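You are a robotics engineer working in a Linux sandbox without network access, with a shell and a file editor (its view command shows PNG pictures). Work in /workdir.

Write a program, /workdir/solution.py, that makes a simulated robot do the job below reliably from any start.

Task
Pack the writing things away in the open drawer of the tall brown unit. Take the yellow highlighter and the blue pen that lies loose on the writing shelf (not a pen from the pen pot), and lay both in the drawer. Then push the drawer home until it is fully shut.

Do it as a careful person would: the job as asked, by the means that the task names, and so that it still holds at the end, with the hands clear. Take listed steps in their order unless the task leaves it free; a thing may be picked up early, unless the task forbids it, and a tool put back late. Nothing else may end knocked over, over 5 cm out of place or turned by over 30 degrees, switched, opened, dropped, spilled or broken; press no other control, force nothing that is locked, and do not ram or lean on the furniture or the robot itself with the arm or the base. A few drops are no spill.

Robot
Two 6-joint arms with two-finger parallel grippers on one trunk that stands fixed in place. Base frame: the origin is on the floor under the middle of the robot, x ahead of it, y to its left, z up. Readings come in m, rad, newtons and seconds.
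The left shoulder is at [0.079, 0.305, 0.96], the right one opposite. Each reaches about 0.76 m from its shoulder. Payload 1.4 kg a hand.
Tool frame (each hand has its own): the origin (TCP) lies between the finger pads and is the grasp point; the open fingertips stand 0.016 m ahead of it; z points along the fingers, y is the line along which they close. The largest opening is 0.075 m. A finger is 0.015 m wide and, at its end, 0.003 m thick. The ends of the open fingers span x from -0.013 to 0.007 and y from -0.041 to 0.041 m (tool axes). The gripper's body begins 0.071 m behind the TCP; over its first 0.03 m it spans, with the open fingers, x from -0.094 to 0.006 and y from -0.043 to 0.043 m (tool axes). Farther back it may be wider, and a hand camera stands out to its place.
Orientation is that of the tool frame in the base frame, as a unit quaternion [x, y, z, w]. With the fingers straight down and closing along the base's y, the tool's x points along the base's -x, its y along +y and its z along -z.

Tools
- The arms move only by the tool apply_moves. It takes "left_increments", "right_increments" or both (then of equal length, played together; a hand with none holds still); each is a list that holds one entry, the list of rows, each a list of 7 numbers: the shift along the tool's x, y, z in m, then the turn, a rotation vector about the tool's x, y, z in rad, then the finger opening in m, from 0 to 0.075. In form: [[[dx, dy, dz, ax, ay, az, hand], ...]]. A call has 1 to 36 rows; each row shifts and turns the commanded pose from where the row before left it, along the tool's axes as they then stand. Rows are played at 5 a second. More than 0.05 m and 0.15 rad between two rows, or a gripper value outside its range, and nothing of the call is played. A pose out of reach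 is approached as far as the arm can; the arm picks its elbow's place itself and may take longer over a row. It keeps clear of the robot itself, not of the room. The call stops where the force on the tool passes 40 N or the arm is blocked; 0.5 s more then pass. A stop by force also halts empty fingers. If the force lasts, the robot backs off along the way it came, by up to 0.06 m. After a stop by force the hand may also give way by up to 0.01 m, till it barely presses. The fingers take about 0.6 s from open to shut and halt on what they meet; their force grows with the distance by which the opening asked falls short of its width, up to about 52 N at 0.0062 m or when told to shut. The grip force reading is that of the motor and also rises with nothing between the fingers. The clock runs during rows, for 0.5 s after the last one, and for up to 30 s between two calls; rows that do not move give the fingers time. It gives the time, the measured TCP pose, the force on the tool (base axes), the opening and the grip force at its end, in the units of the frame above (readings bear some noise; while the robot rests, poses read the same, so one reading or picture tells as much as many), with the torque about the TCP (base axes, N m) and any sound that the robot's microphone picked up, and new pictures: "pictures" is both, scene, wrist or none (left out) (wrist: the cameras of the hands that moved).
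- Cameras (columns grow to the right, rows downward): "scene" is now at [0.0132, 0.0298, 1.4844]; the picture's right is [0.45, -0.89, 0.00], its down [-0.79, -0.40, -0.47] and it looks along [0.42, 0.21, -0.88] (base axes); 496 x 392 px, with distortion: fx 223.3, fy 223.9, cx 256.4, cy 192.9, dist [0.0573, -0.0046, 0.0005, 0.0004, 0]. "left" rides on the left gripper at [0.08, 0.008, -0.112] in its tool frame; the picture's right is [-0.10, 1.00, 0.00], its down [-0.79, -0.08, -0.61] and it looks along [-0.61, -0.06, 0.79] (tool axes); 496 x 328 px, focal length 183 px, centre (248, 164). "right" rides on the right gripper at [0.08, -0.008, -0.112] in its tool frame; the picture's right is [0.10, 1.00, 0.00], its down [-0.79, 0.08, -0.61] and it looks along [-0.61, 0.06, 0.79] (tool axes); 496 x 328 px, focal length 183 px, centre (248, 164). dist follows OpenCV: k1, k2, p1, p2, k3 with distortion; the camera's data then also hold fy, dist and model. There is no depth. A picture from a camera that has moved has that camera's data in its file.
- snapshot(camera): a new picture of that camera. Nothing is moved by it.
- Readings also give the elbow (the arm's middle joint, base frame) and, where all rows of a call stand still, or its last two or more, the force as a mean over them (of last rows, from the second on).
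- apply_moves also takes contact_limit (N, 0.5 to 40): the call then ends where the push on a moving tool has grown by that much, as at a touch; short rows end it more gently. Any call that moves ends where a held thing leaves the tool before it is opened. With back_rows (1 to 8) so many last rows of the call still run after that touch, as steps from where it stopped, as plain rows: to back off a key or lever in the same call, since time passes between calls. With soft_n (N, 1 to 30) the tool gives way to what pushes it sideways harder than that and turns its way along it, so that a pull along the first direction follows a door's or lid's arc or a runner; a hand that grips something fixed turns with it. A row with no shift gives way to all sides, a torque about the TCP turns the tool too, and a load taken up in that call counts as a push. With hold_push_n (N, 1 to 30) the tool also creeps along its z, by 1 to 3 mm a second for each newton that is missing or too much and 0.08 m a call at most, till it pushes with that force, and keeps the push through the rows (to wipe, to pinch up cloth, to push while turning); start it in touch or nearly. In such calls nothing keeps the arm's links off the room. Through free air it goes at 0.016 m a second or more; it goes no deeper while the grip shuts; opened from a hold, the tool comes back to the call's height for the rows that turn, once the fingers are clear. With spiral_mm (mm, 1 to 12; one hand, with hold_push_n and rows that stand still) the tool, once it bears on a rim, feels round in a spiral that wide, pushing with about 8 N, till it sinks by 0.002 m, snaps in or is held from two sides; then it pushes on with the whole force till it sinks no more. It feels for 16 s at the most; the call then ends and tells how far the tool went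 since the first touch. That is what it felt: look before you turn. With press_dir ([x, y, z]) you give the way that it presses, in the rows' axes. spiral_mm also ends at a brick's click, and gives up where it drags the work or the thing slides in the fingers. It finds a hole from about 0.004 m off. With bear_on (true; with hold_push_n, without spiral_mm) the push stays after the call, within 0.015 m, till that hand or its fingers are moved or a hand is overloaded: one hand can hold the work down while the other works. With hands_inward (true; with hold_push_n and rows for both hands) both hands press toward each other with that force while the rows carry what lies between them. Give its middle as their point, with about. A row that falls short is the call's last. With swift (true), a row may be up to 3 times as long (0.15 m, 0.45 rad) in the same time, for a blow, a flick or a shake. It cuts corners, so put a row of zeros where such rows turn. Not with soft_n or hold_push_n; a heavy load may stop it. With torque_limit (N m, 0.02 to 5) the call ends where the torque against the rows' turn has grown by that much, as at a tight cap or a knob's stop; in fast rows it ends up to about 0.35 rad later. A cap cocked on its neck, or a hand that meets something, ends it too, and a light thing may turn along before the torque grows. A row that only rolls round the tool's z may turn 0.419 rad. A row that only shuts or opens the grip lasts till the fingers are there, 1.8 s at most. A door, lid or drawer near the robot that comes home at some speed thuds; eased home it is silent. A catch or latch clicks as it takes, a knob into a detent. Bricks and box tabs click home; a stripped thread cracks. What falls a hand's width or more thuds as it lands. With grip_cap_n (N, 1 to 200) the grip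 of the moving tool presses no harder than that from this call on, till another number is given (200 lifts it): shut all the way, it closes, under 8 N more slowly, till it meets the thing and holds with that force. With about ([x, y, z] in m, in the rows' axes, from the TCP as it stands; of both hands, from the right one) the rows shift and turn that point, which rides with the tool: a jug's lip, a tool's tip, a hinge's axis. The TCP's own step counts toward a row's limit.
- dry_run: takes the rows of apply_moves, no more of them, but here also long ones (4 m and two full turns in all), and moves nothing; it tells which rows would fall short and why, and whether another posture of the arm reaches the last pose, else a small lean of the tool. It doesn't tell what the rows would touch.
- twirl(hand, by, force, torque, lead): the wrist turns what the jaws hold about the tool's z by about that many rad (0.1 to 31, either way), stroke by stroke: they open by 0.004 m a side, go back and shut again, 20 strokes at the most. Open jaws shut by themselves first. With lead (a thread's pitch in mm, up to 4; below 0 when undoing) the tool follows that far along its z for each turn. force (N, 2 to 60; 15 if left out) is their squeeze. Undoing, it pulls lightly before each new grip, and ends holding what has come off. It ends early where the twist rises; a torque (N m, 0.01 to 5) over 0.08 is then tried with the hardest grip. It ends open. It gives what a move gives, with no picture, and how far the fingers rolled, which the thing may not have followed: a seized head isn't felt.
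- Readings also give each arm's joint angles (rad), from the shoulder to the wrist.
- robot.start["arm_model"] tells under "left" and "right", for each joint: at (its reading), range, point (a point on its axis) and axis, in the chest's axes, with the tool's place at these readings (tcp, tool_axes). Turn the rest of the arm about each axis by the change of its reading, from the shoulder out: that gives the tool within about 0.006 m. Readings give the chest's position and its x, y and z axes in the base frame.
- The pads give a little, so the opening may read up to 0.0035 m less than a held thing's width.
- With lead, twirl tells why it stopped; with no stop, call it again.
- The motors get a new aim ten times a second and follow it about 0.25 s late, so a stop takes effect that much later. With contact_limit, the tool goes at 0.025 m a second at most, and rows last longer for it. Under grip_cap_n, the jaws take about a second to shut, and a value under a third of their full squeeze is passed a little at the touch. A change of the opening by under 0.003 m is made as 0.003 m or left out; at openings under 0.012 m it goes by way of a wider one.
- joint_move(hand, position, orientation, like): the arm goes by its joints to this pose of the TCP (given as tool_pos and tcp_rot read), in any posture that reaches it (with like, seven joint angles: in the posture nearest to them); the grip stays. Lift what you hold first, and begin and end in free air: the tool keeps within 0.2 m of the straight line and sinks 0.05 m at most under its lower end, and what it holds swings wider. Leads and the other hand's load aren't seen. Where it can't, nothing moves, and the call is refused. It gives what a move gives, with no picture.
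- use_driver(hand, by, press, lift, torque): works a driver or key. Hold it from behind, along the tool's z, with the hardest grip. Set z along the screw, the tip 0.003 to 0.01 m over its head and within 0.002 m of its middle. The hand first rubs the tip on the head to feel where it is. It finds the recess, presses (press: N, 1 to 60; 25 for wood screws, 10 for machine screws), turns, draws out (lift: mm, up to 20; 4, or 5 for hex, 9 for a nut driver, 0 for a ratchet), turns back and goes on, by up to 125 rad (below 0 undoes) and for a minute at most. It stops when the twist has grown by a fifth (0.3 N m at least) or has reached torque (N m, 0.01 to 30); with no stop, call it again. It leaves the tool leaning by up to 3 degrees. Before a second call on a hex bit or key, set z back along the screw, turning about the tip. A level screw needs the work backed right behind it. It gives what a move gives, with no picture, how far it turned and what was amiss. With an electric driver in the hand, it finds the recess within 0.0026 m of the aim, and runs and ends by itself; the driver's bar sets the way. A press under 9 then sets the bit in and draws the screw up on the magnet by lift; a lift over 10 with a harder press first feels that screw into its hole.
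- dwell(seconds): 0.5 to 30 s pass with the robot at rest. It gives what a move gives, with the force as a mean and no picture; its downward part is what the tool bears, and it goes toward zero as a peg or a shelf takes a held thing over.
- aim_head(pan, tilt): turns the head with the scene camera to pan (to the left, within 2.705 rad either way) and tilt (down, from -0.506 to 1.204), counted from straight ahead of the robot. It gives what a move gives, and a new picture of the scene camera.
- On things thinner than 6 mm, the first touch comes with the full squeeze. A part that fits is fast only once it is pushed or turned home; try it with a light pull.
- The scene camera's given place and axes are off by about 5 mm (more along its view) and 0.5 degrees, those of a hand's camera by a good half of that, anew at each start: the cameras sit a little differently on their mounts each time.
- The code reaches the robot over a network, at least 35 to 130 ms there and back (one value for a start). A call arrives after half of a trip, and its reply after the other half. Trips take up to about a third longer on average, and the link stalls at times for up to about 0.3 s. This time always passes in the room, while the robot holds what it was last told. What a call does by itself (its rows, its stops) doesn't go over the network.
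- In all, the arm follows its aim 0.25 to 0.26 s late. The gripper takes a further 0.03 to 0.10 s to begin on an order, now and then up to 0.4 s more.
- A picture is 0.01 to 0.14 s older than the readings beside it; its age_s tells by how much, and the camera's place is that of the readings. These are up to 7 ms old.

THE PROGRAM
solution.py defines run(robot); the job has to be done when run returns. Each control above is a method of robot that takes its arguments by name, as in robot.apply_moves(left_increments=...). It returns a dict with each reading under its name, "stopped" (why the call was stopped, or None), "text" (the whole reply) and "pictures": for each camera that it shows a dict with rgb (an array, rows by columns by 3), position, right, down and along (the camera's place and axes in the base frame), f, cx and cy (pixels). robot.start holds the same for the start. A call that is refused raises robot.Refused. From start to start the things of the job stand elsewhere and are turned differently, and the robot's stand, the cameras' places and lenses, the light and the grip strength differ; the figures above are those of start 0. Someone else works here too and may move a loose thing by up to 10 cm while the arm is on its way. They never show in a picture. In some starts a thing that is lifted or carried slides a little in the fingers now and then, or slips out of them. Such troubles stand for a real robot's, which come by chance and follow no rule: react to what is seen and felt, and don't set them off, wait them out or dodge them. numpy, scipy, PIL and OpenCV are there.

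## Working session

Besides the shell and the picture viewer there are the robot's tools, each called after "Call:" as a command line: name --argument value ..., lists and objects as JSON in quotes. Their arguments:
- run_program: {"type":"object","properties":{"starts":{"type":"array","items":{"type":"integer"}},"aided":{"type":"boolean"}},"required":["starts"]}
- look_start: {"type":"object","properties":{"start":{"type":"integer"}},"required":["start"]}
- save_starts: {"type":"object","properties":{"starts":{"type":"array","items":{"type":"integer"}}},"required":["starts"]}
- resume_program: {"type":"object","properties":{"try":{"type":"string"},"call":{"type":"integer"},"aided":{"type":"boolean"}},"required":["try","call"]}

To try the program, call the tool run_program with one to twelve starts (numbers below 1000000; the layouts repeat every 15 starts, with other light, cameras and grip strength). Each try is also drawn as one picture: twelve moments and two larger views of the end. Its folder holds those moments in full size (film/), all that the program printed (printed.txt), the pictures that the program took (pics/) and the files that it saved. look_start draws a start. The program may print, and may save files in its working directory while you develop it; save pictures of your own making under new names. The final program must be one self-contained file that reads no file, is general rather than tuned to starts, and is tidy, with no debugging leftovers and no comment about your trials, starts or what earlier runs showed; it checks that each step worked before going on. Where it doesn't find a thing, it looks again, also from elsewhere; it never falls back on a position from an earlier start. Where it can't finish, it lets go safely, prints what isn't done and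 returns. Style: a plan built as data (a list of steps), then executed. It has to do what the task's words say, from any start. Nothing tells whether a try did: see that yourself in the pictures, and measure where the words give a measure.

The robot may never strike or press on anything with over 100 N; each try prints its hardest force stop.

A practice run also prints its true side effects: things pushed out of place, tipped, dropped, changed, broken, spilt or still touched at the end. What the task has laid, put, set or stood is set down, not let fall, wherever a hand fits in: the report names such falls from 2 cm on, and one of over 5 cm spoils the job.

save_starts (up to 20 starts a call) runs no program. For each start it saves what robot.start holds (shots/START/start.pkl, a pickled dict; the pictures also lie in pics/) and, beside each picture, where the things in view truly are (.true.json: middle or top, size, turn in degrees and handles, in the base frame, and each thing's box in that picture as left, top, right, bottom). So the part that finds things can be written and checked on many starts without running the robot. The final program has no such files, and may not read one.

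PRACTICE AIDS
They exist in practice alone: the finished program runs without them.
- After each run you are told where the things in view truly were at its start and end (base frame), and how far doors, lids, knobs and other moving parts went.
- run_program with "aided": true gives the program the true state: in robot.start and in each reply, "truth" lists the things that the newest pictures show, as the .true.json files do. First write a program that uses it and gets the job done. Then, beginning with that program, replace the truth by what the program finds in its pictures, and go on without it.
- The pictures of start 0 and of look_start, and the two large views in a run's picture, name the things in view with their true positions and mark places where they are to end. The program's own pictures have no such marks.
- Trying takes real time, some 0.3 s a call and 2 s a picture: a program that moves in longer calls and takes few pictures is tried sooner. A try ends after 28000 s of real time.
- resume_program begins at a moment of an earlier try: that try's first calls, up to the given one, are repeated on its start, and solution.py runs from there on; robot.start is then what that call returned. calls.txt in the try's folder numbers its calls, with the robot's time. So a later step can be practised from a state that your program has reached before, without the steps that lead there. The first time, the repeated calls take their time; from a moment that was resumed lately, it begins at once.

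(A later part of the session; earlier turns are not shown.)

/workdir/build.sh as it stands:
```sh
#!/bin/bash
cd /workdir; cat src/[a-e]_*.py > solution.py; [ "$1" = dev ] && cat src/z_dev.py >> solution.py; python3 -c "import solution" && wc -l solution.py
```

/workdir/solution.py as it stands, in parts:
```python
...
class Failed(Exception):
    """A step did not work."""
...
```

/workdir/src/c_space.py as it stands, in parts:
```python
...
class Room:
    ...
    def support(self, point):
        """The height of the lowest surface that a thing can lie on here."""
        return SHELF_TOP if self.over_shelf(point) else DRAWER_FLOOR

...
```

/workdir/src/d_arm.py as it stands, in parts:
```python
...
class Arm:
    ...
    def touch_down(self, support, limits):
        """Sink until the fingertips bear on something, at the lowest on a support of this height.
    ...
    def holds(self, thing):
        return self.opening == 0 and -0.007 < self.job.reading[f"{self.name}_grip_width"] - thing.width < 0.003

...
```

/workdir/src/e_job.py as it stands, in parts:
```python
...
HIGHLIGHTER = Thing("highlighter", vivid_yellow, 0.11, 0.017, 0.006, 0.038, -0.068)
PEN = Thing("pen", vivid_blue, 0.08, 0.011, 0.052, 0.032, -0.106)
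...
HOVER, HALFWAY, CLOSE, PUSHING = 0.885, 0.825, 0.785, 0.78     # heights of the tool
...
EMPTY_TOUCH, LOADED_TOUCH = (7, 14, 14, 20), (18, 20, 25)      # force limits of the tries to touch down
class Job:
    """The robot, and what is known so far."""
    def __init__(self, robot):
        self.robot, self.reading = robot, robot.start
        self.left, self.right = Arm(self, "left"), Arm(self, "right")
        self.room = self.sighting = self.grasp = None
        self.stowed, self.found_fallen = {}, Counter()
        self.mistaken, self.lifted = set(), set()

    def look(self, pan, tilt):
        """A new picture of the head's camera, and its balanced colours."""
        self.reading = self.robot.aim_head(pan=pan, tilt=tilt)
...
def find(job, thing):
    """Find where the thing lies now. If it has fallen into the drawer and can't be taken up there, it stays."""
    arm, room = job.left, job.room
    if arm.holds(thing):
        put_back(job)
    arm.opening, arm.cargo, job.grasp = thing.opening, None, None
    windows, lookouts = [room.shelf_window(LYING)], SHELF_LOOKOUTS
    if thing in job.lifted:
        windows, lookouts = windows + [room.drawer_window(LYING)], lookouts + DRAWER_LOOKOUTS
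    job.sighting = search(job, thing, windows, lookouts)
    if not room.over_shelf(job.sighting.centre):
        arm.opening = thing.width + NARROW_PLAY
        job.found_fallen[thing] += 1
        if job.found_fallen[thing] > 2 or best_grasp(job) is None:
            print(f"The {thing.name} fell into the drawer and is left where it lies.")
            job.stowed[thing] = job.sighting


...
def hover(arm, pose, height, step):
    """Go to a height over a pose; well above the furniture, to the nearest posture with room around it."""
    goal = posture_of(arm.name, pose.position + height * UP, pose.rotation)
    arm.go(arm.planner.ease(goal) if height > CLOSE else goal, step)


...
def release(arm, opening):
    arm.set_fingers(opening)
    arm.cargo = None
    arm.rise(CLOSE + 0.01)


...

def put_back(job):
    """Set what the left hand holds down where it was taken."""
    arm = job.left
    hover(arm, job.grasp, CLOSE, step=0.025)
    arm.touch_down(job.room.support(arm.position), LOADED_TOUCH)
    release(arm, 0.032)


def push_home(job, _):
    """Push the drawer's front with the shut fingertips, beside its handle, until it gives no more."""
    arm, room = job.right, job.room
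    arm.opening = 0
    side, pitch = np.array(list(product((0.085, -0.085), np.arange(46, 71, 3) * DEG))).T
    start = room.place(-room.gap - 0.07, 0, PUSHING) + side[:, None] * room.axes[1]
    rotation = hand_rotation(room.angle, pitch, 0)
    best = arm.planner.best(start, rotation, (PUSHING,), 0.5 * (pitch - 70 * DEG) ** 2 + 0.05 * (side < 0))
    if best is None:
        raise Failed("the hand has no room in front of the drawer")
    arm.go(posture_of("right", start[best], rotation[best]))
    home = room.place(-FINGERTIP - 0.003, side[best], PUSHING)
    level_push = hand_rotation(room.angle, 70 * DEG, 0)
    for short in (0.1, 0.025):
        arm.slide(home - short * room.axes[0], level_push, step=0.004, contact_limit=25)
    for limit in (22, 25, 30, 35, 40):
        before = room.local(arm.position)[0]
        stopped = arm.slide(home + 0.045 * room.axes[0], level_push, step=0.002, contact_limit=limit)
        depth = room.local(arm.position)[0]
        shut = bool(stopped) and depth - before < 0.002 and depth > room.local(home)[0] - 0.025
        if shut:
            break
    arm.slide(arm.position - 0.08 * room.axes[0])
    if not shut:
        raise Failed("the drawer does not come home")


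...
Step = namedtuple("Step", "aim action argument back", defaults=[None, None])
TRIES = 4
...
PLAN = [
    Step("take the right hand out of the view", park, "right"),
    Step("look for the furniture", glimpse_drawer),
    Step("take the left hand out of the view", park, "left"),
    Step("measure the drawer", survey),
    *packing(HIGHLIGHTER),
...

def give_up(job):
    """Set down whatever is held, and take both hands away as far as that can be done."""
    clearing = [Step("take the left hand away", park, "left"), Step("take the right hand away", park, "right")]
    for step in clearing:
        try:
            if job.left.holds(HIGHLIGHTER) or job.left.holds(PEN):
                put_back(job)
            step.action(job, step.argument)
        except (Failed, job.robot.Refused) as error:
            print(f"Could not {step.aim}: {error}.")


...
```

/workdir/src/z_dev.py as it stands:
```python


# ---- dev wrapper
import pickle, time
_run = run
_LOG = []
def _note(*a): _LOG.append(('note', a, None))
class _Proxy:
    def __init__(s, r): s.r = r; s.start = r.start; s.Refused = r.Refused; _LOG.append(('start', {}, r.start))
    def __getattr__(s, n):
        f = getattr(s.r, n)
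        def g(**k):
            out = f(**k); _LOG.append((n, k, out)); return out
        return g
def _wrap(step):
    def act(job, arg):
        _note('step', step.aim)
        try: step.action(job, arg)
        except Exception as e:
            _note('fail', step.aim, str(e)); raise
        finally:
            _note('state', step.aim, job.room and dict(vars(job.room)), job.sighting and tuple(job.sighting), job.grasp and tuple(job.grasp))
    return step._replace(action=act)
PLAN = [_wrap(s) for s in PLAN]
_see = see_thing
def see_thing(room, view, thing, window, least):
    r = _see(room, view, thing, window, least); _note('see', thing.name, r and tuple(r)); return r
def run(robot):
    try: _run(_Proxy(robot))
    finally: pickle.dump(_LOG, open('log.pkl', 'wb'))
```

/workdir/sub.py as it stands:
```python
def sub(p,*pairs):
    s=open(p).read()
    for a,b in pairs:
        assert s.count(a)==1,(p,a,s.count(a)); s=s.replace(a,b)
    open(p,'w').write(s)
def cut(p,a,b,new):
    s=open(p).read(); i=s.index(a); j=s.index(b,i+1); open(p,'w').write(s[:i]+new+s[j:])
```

View /workdir/runs/025_start117/film.png

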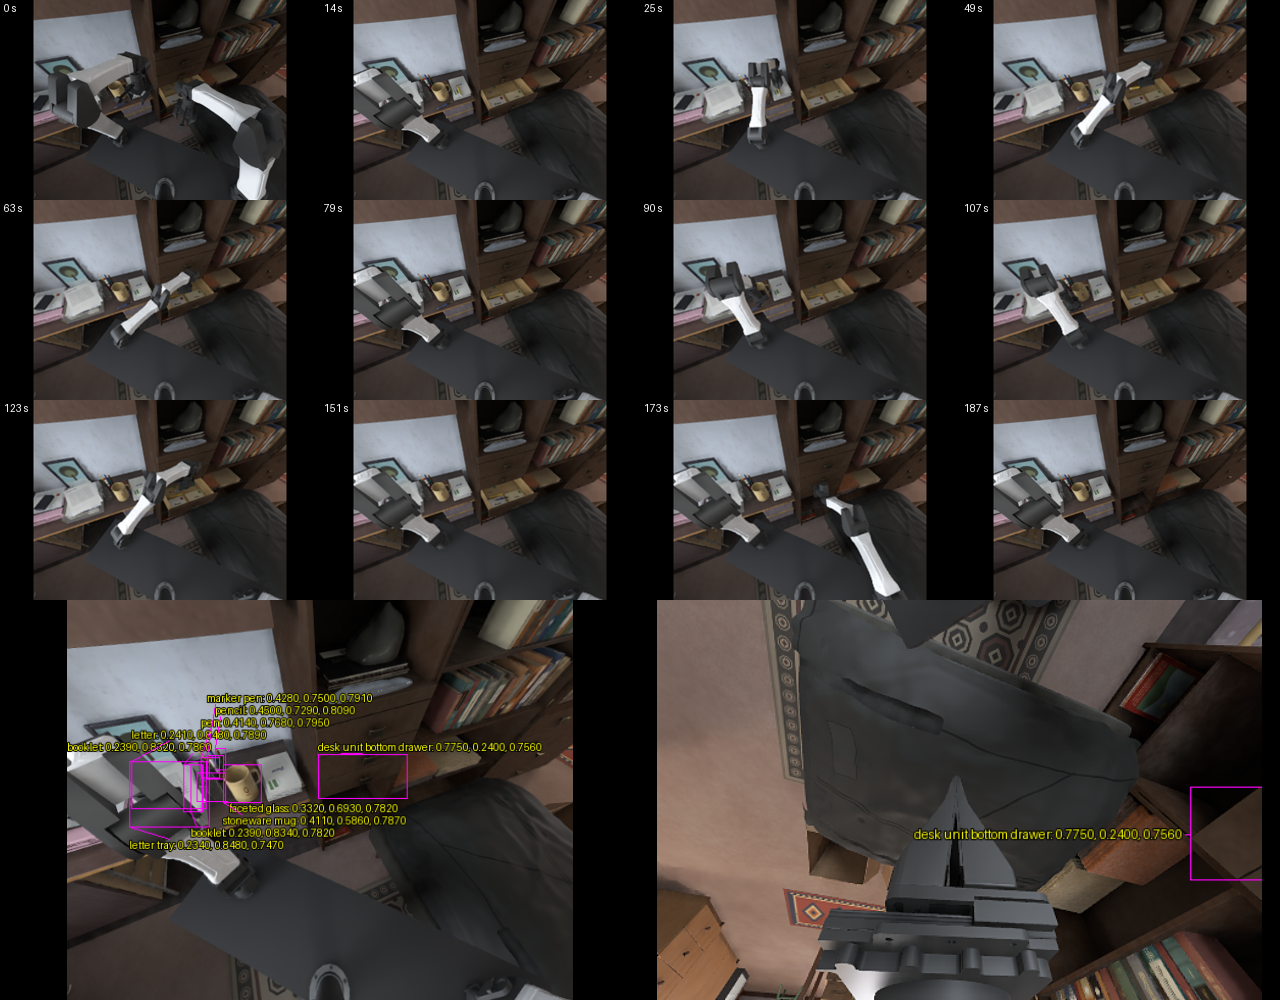

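```bash
cd /workdir && python3 - <<'E'
from sub import *
p='src/e_job.py'
cut(p,'def put_back(job):','def push_home','''def put_back(job, thing):
    """If the left hand holds the thing, set it down where it was taken."""
    arm = job.left
    if arm.holds(thing):
        hover(arm, job.grasp, CLOSE, step=0.025)
        arm.touch_down(job.room.support(arm.position), LOADED_TOUCH)
        release(arm, thing.opening)


''')
sub(p,("    if arm.holds(thing):\n        put_back(job)\n","    put_back(job, thing)\n"),
("        self.room = self.sighting = self.grasp = None\n        self.stowed, self.found_fallen = {}, Counter()\n        self.mistaken, self.lifted = set(), set()\n",
'''        self.room = self.sighting = self.grasp = None
        self.mistaken = set()          # things that were not where a picture showed them
        self.lifted = set()            # things that have been in the hand
        self.found_fallen = Counter()  # how often a thing was found in the drawer after it had left the hand
        self.stowed = {}               # things that stay in the drawer, and where they lie
'''))
s=open(p).read(); i=s.index('def give_up(job):')
s=s[:i].rstrip('\n')+'''

GIVING_UP = [
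    Step("set the highlighter down", put_back, HIGHLIGHTER),
    Step("set the pen down", put_back, PEN),
    Step("take the left hand away", park, "left"),
    Step("take the right hand away", park, "right"),
]


def attempt(job, step):
    """Carry out a step; tells whether it worked. A thing that is stowed needs no more steps."""
    try:
        if step.argument not in job.stowed:
            step.action(job, step.argument)
    except (Failed, job.robot.Refused) as error:
        print(f"Could not {step.aim}: {error}.")
        return False
    return True


def run(robot):
    job, failures, index = Job(robot), Counter(), 0
    aims = [step.aim for step in PLAN]
    while index < len(PLAN):
        step = PLAN[index]
        if attempt(job, step):
            index += 1
            continue
        failures[step.aim] += 1
        if failures[step.aim] == TRIES:
            for last_step in GIVING_UP:
                attempt(job, last_step)
            print("Not done: " + "; ".join(aims[index:]) + ".")
            return
        index = aims.index(step.back or step.aim)
    print("Done: the highlighter and the pen lie in the drawer, and it is shut.")
'''
open(p,'w').write(s)
E
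grep -n put_back src/*.py; cat src/a_head.py | sed -n 1,44p; python3 - <<'E'
import ast,re
src=''.join(open(f'/workdir/src/{n}.py').read() for n in 'a_head b_vision c_space d_arm e_job'.split())
t=ast.parse(src)
defs=set()
for n in ast.walk(t):
    if isinstance(n,(ast.FunctionDef,ast.ClassDef)): defs.add(n.name)
    if isinstance(n,ast.Name) and isinstance(n.ctx,ast.Store): defs.add(n.id)
    if isinstance(n,ast.alias): defs.add(n.asname or n.name)
    if isinstance(n,ast.Attribute) and isinstance(n.ctx,ast.Store): defs.add(n.attr)
print('used once:',[d for d in defs if len(re.findall(r'\b'+d+r'\b',src))<2])
for f in ast.walk(t):
    if isinstance(f,ast.FunctionDef):
        st={n.id for n in ast.walk(f) if isinstance(n,ast.Name) and isinstance(n.ctx,ast.Store)}|{a.arg for a in f.args.args}
        ld={n.id for n in ast.walk(f) if isinstance(n,ast.Name) and isinstance(n.ctx,ast.Load)}
        if st-ld-{'_'}: print(f.name,st-ld-{'_'})
print(max(map(len,src.split('\n'))))
E
```

```text
src/e_job.py:129:    put_back(job, thing)
src/e_job.py:273:def put_back(job, thing):
src/e_job.py:350:    Step("set the highlighter down", put_back, HIGHLIGHTER),
src/e_job.py:351:    Step("set the pen down", put_back, PEN),
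"""Lay the highlighter and the loose pen in the open drawer, then push the drawer shut.

The head camera finds the drawer, which fixes the room frame: its origin is on the floor
under the middle of the drawer's slot, "depth" runs into the furniture and "side" to the left.
The left hand fetches each thing, guided by its own camera; the right hand shuts the drawer.
Lengths are in metres, angles in radians and forces in newtons.
"""
from collections import Counter, namedtuple
from contextlib import suppress
from itertools import product

import cv2
import numpy as np
from scipy.ndimage import gaussian_filter1d
from scipy.optimize import least_squares
from scipy.spatial.transform import Rotation

DEG = np.pi / 180
UP = np.array([0.0, 0.0, 1.0])

# The furniture's dimensions.
SHELF_TOP = 0.72
PAPERS_TOP = 0.745
DRAWER_FLOOR = 0.735
DRAWER_RIM = 0.812
DRAWER_HALF_WIDTH = 0.185
DRAWER_WALL = 0.018
FRONT_BOTTOM, FRONT_TOP = 0.70, 0.83
UNIT_SIDE = 0.23
SHELF_DEPTH = 0.33
MUG_RADIUS, MUG_TOP = 0.054, 0.855

# The robot's dimensions.
ARM_BASE = {"left": np.array([0.06, 0.3, 0.0]), "right": np.array([0.06, -0.3, 0.0])}
SHOULDER_OUT, SHOULDER_HEIGHT = 0.02, 0.96
UPPER_ARM, FOREARM, FOREARM_CRANK, WRIST_LINK = 0.264, 0.2522, 0.24, 0.074
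MOTOR_RADIUS, LINK_RADIUS = 0.041, 0.052
PITCH_RANGE, ROLL_RANGE = 1.53, 2.05
PLATE = np.array([[-0.08, -0.431, 0.79], [0.16, 0.431, 0.862]])
WRIST = np.array([-0.044, 0.0, -0.166])
PINCH = np.array([-0.003, 0.0, 0.009])
FINGERTIP = 0.016
FINGERS_DOWN = np.diag([-1.0, 1.0, -1.0])

used once: []
cream_glaze {'red'}
120
```

```bash
cd /workdir && ./build.sh dev && cat >> solution.py <<'E'

_left = {'carry the highlighter to the drawer': 1, 'lay the pen in the drawer': 9}
def _forced(step):
    def act(job, arg):
        if _left.get(step.aim, 0) > 0:
            _left[step.aim] -= 1
            if 'carry' in step.aim: step.action(job, arg)
            raise Failed('forced')
        step.action(job, arg)
    return step._replace(action=act)
PLAN = [_forced(s) for s in PLAN]
E
```

```text
929 solution.py
```

Call:
run_program --starts '[16,23]'

```text
start 16: the program ran to its end; ended at 217 s after 117 calls; force stops 0; side effects: none; picture: runs/026_start16/film.png
truly, at the start (base frame, m): pen middle [0.216, 0.479, 0.725], turned 147.0 degrees; desk unit drawer1 top [0.602, 0.068, 0.733], turned -45.0 degrees; highlighter middle [0.424, 0.41, 0.751], turned 45.0 degrees; desk unit bottom drawer middle [0.563, 0.028, 0.756], slid to 0.2 (shut 0.0, open 0.3); envelope middle [0.439, 0.045, 0.735], turned -47.0 degrees; envelope middle [0.538, 0.142, 0.733], turned -44.0 degrees; envelope middle [0.573, -0.092, 0.734], turned -44.0 degrees; envelope middle [0.575, -0.089, 0.733], turned -47.0 degrees; crumpled wrapper middle [0.607, 0.087, 1.151], turned -45.0 degrees; stoneware mug middle [0.34, 0.515, 0.787], turned -30.0 degrees; envelope middle [0.483, 0.44, 0.741], turned 136.0 degrees; envelope middle [0.483, 0.443, 0.742], turned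 142.0 degrees; booklet middle [0.481, 0.443, 0.737], turned 136.0 degrees; envelope middle [0.48, 0.433, 0.725], turned 139.0 degrees; booklet middle [0.474, 0.444, 0.729], turned 132.0 degrees; envelope middle [0.483, 0.442, 0.732], turned 142.0 degrees
truly, at the end (base frame, m): pen middle [0.217, 0.48, 0.725], turned 145.0 degrees; desk unit drawer1 top [0.602, 0.068, 0.733], turned -45.0 degrees; highlighter middle [0.494, 0.087, 0.741], turned -45.0 degrees; desk unit bottom drawer middle [0.562, 0.028, 0.756], slid to 0.2002 (shut 0.0, open 0.3); faceted glass middle [0.262, 0.622, 0.782], turned 45.0 degrees; stoneware mug middle [0.34, 0.515, 0.787], turned -30.0 degrees; booklet middle [0.168, 0.761, 0.786], turned -38.0 degrees; booklet middle [0.169, 0.763, 0.782], turned -38.0 degrees; letter middle [0.17, 0.778, 0.789], its own corners [[0.009, 0.693, 0.789], [0.196, 0.598, 0.789], [0.331, 0.862, 0.786], [0.144, 0.958, 0.785]], 100% lying open; booklet middle [0.159, 0.773, 0.763], turned -44.0 degrees; pencil middle [0.379, 0.659, 0.809], turned 106.0 degrees; pen middle [0.344, 0.697, 0.795], turned -17.0 degrees; marker pen middle [0.357, 0.679, 0.791], turned 152.0 degrees; booklet middle [0.161, 0.774, 0.745], turned -44.0 degrees; magazine middle [0.155, 0.774, 0.736], turned -44.0 degrees; pencil middle [0.362, 0.72, 0.809], turned -75.0 degrees
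truly, parts that move: desk unit bottom drawer slides from 0 (shut) to 300 (open) mm: 200 at the start, 200 to 200.2 on the way, 200.2 at the end; desk unit top drawer slides from 0 (shut) to 300 (open) mm: 0 at the start, 0 to 0 on the way, 0 at the end; desk unit second drawer slides from 0 (shut) to 300 (open) mm: 0 at the start, 0 to 0 on the way, 0 at the end
Could not carry the highlighter to the drawer: forced.
Could not lay the pen in the drawer: forced.
Could not lay the pen in the drawer: forced.
Could not lay the pen in the drawer: forced.
Could not lay the pen in the drawer: forced.
Not done: lay the pen in the drawer; see the pen in the drawer; take the left hand away; push the drawer home; take the right hand away; see that the drawer is shut.

start 23: the program ran to its end; ended at 260 s after 132 calls; force stops 0; side effects: none; picture: runs/026_start23/film.png
truly, at the start (base frame, m): pen middle [0.13, 0.487, 0.725], turned 141.0 degrees; desk unit drawer1 top [0.532, 0.068, 0.733], turned -45.0 degrees; highlighter middle [0.354, 0.41, 0.751], turned 45.0 degrees; desk unit bottom drawer middle [0.492, 0.028, 0.756], slid to 0.2 (shut 0.0, open 0.3); faceted glass middle [0.191, 0.622, 0.782], turned 45.0 degrees; booklet middle [0.097, 0.761, 0.786], turned -38.0 degrees; booklet middle [0.098, 0.763, 0.782], turned -38.0 degrees; letter middle [0.099, 0.778, 0.789], its own corners [[-0.062, 0.693, 0.789], [0.125, 0.598, 0.789], [0.26, 0.862, 0.786], [0.073, 0.958, 0.785]], 100% lying open; envelope middle [0.369, 0.045, 0.735], turned -47.0 degrees; booklet middle [0.089, 0.78, 0.774], turned -45.0 degrees; booklet middle [0.089, 0.773, 0.763], turned -44.0 degrees; pen middle [0.273, 0.697, 0.795], turned -17.0 degrees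; magazine middle [0.089, 0.775, 0.754], turned -47.0 degrees; booklet middle [0.091, 0.774, 0.745], turned -44.0 degrees; pencil middle [0.292, 0.72, 0.809], turned -75.0 degrees; marker pen middle [0.287, 0.679, 0.791], turned 152.0 degrees
truly, at the end (base frame, m): pen middle [0.185, 0.483, 0.724], turned 142.0 degrees; desk unit drawer1 top [0.532, 0.068, 0.733], turned -45.0 degrees; highlighter middle [0.43, 0.082, 0.741], turned -47.0 degrees; desk unit bottom drawer middle [0.492, 0.028, 0.756], slid to 0.2003 (shut 0.0, open 0.3); faceted glass middle [0.191, 0.622, 0.782], turned 45.0 degrees; stoneware mug middle [0.271, 0.516, 0.787], turned -30.0 degrees; pencil middle [0.308, 0.659, 0.809], turned 106.0 degrees; pen middle [0.273, 0.697, 0.795], turned -17.0 degrees; booklet middle [0.097, 0.761, 0.786], turned -38.0 degrees; marker pen middle [0.287, 0.679, 0.791], turned 152.0 degrees; booklet middle [0.098, 0.763, 0.782], turned -38.0 degrees; letter middle [0.099, 0.778, 0.789], its own corners [[-0.062, 0.693, 0.789], [0.125, 0.598, 0.789], [0.26, 0.862, 0.786], [0.073, 0.958, 0.785]], 100% lying open; pencil middle [0.292, 0.72, 0.809], turned -75.0 degrees; booklet middle [0.089, 0.773, 0.763], turned -44.0 degrees; pen middle [0.328, 0.683, 0.795], turned 164.0 degrees; magazine middle [0.089, 0.775, 0.754], turned -47.0 degrees
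truly, parts that move: desk unit bottom drawer slides from 0 (shut) to 300 (open) mm: 200 at the start, 200 to 200.3 on the way, 200.3 at the end; desk unit second drawer slides from 0 (shut) to 300 (open) mm: 0 at the start, 0 to 0 on the way, 0 at the end; desk unit top drawer slides from 0 (shut) to 300 (open) mm: 0 at the start, 0 to 0 on the way, 0 at the end
Could not carry the highlighter to the drawer: forced.
Could not lay the pen in the drawer: forced.
Could not lay the pen in the drawer: forced.
Could not lay the pen in the drawer: forced.
Could not lay the pen in the drawer: forced.
Not done: lay the pen in the drawer; see the pen in the drawer; take the left hand away; push the drawer home; take the right hand away; see that the drawer is shut.
```

```bash
cd /workdir && ./build.sh && grep -nE "pickle|open\(|truth|_LOG|forced|FAULT|start ?[0-9]|debug|TODO" solution.py; md5sum solution.py; tail -5 solution.py
```

```text
899 solution.py
b8e0807da8239cf61408a9c22a8249f4  solution.py
                attempt(job, last_step)
            print("Not done: " + "; ".join(aims[index:]) + ".")
            return
        index = aims.index(step.back or step.aim)
    print("Done: the highlighter and the pen lie in the drawer, and it is shut.")
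```

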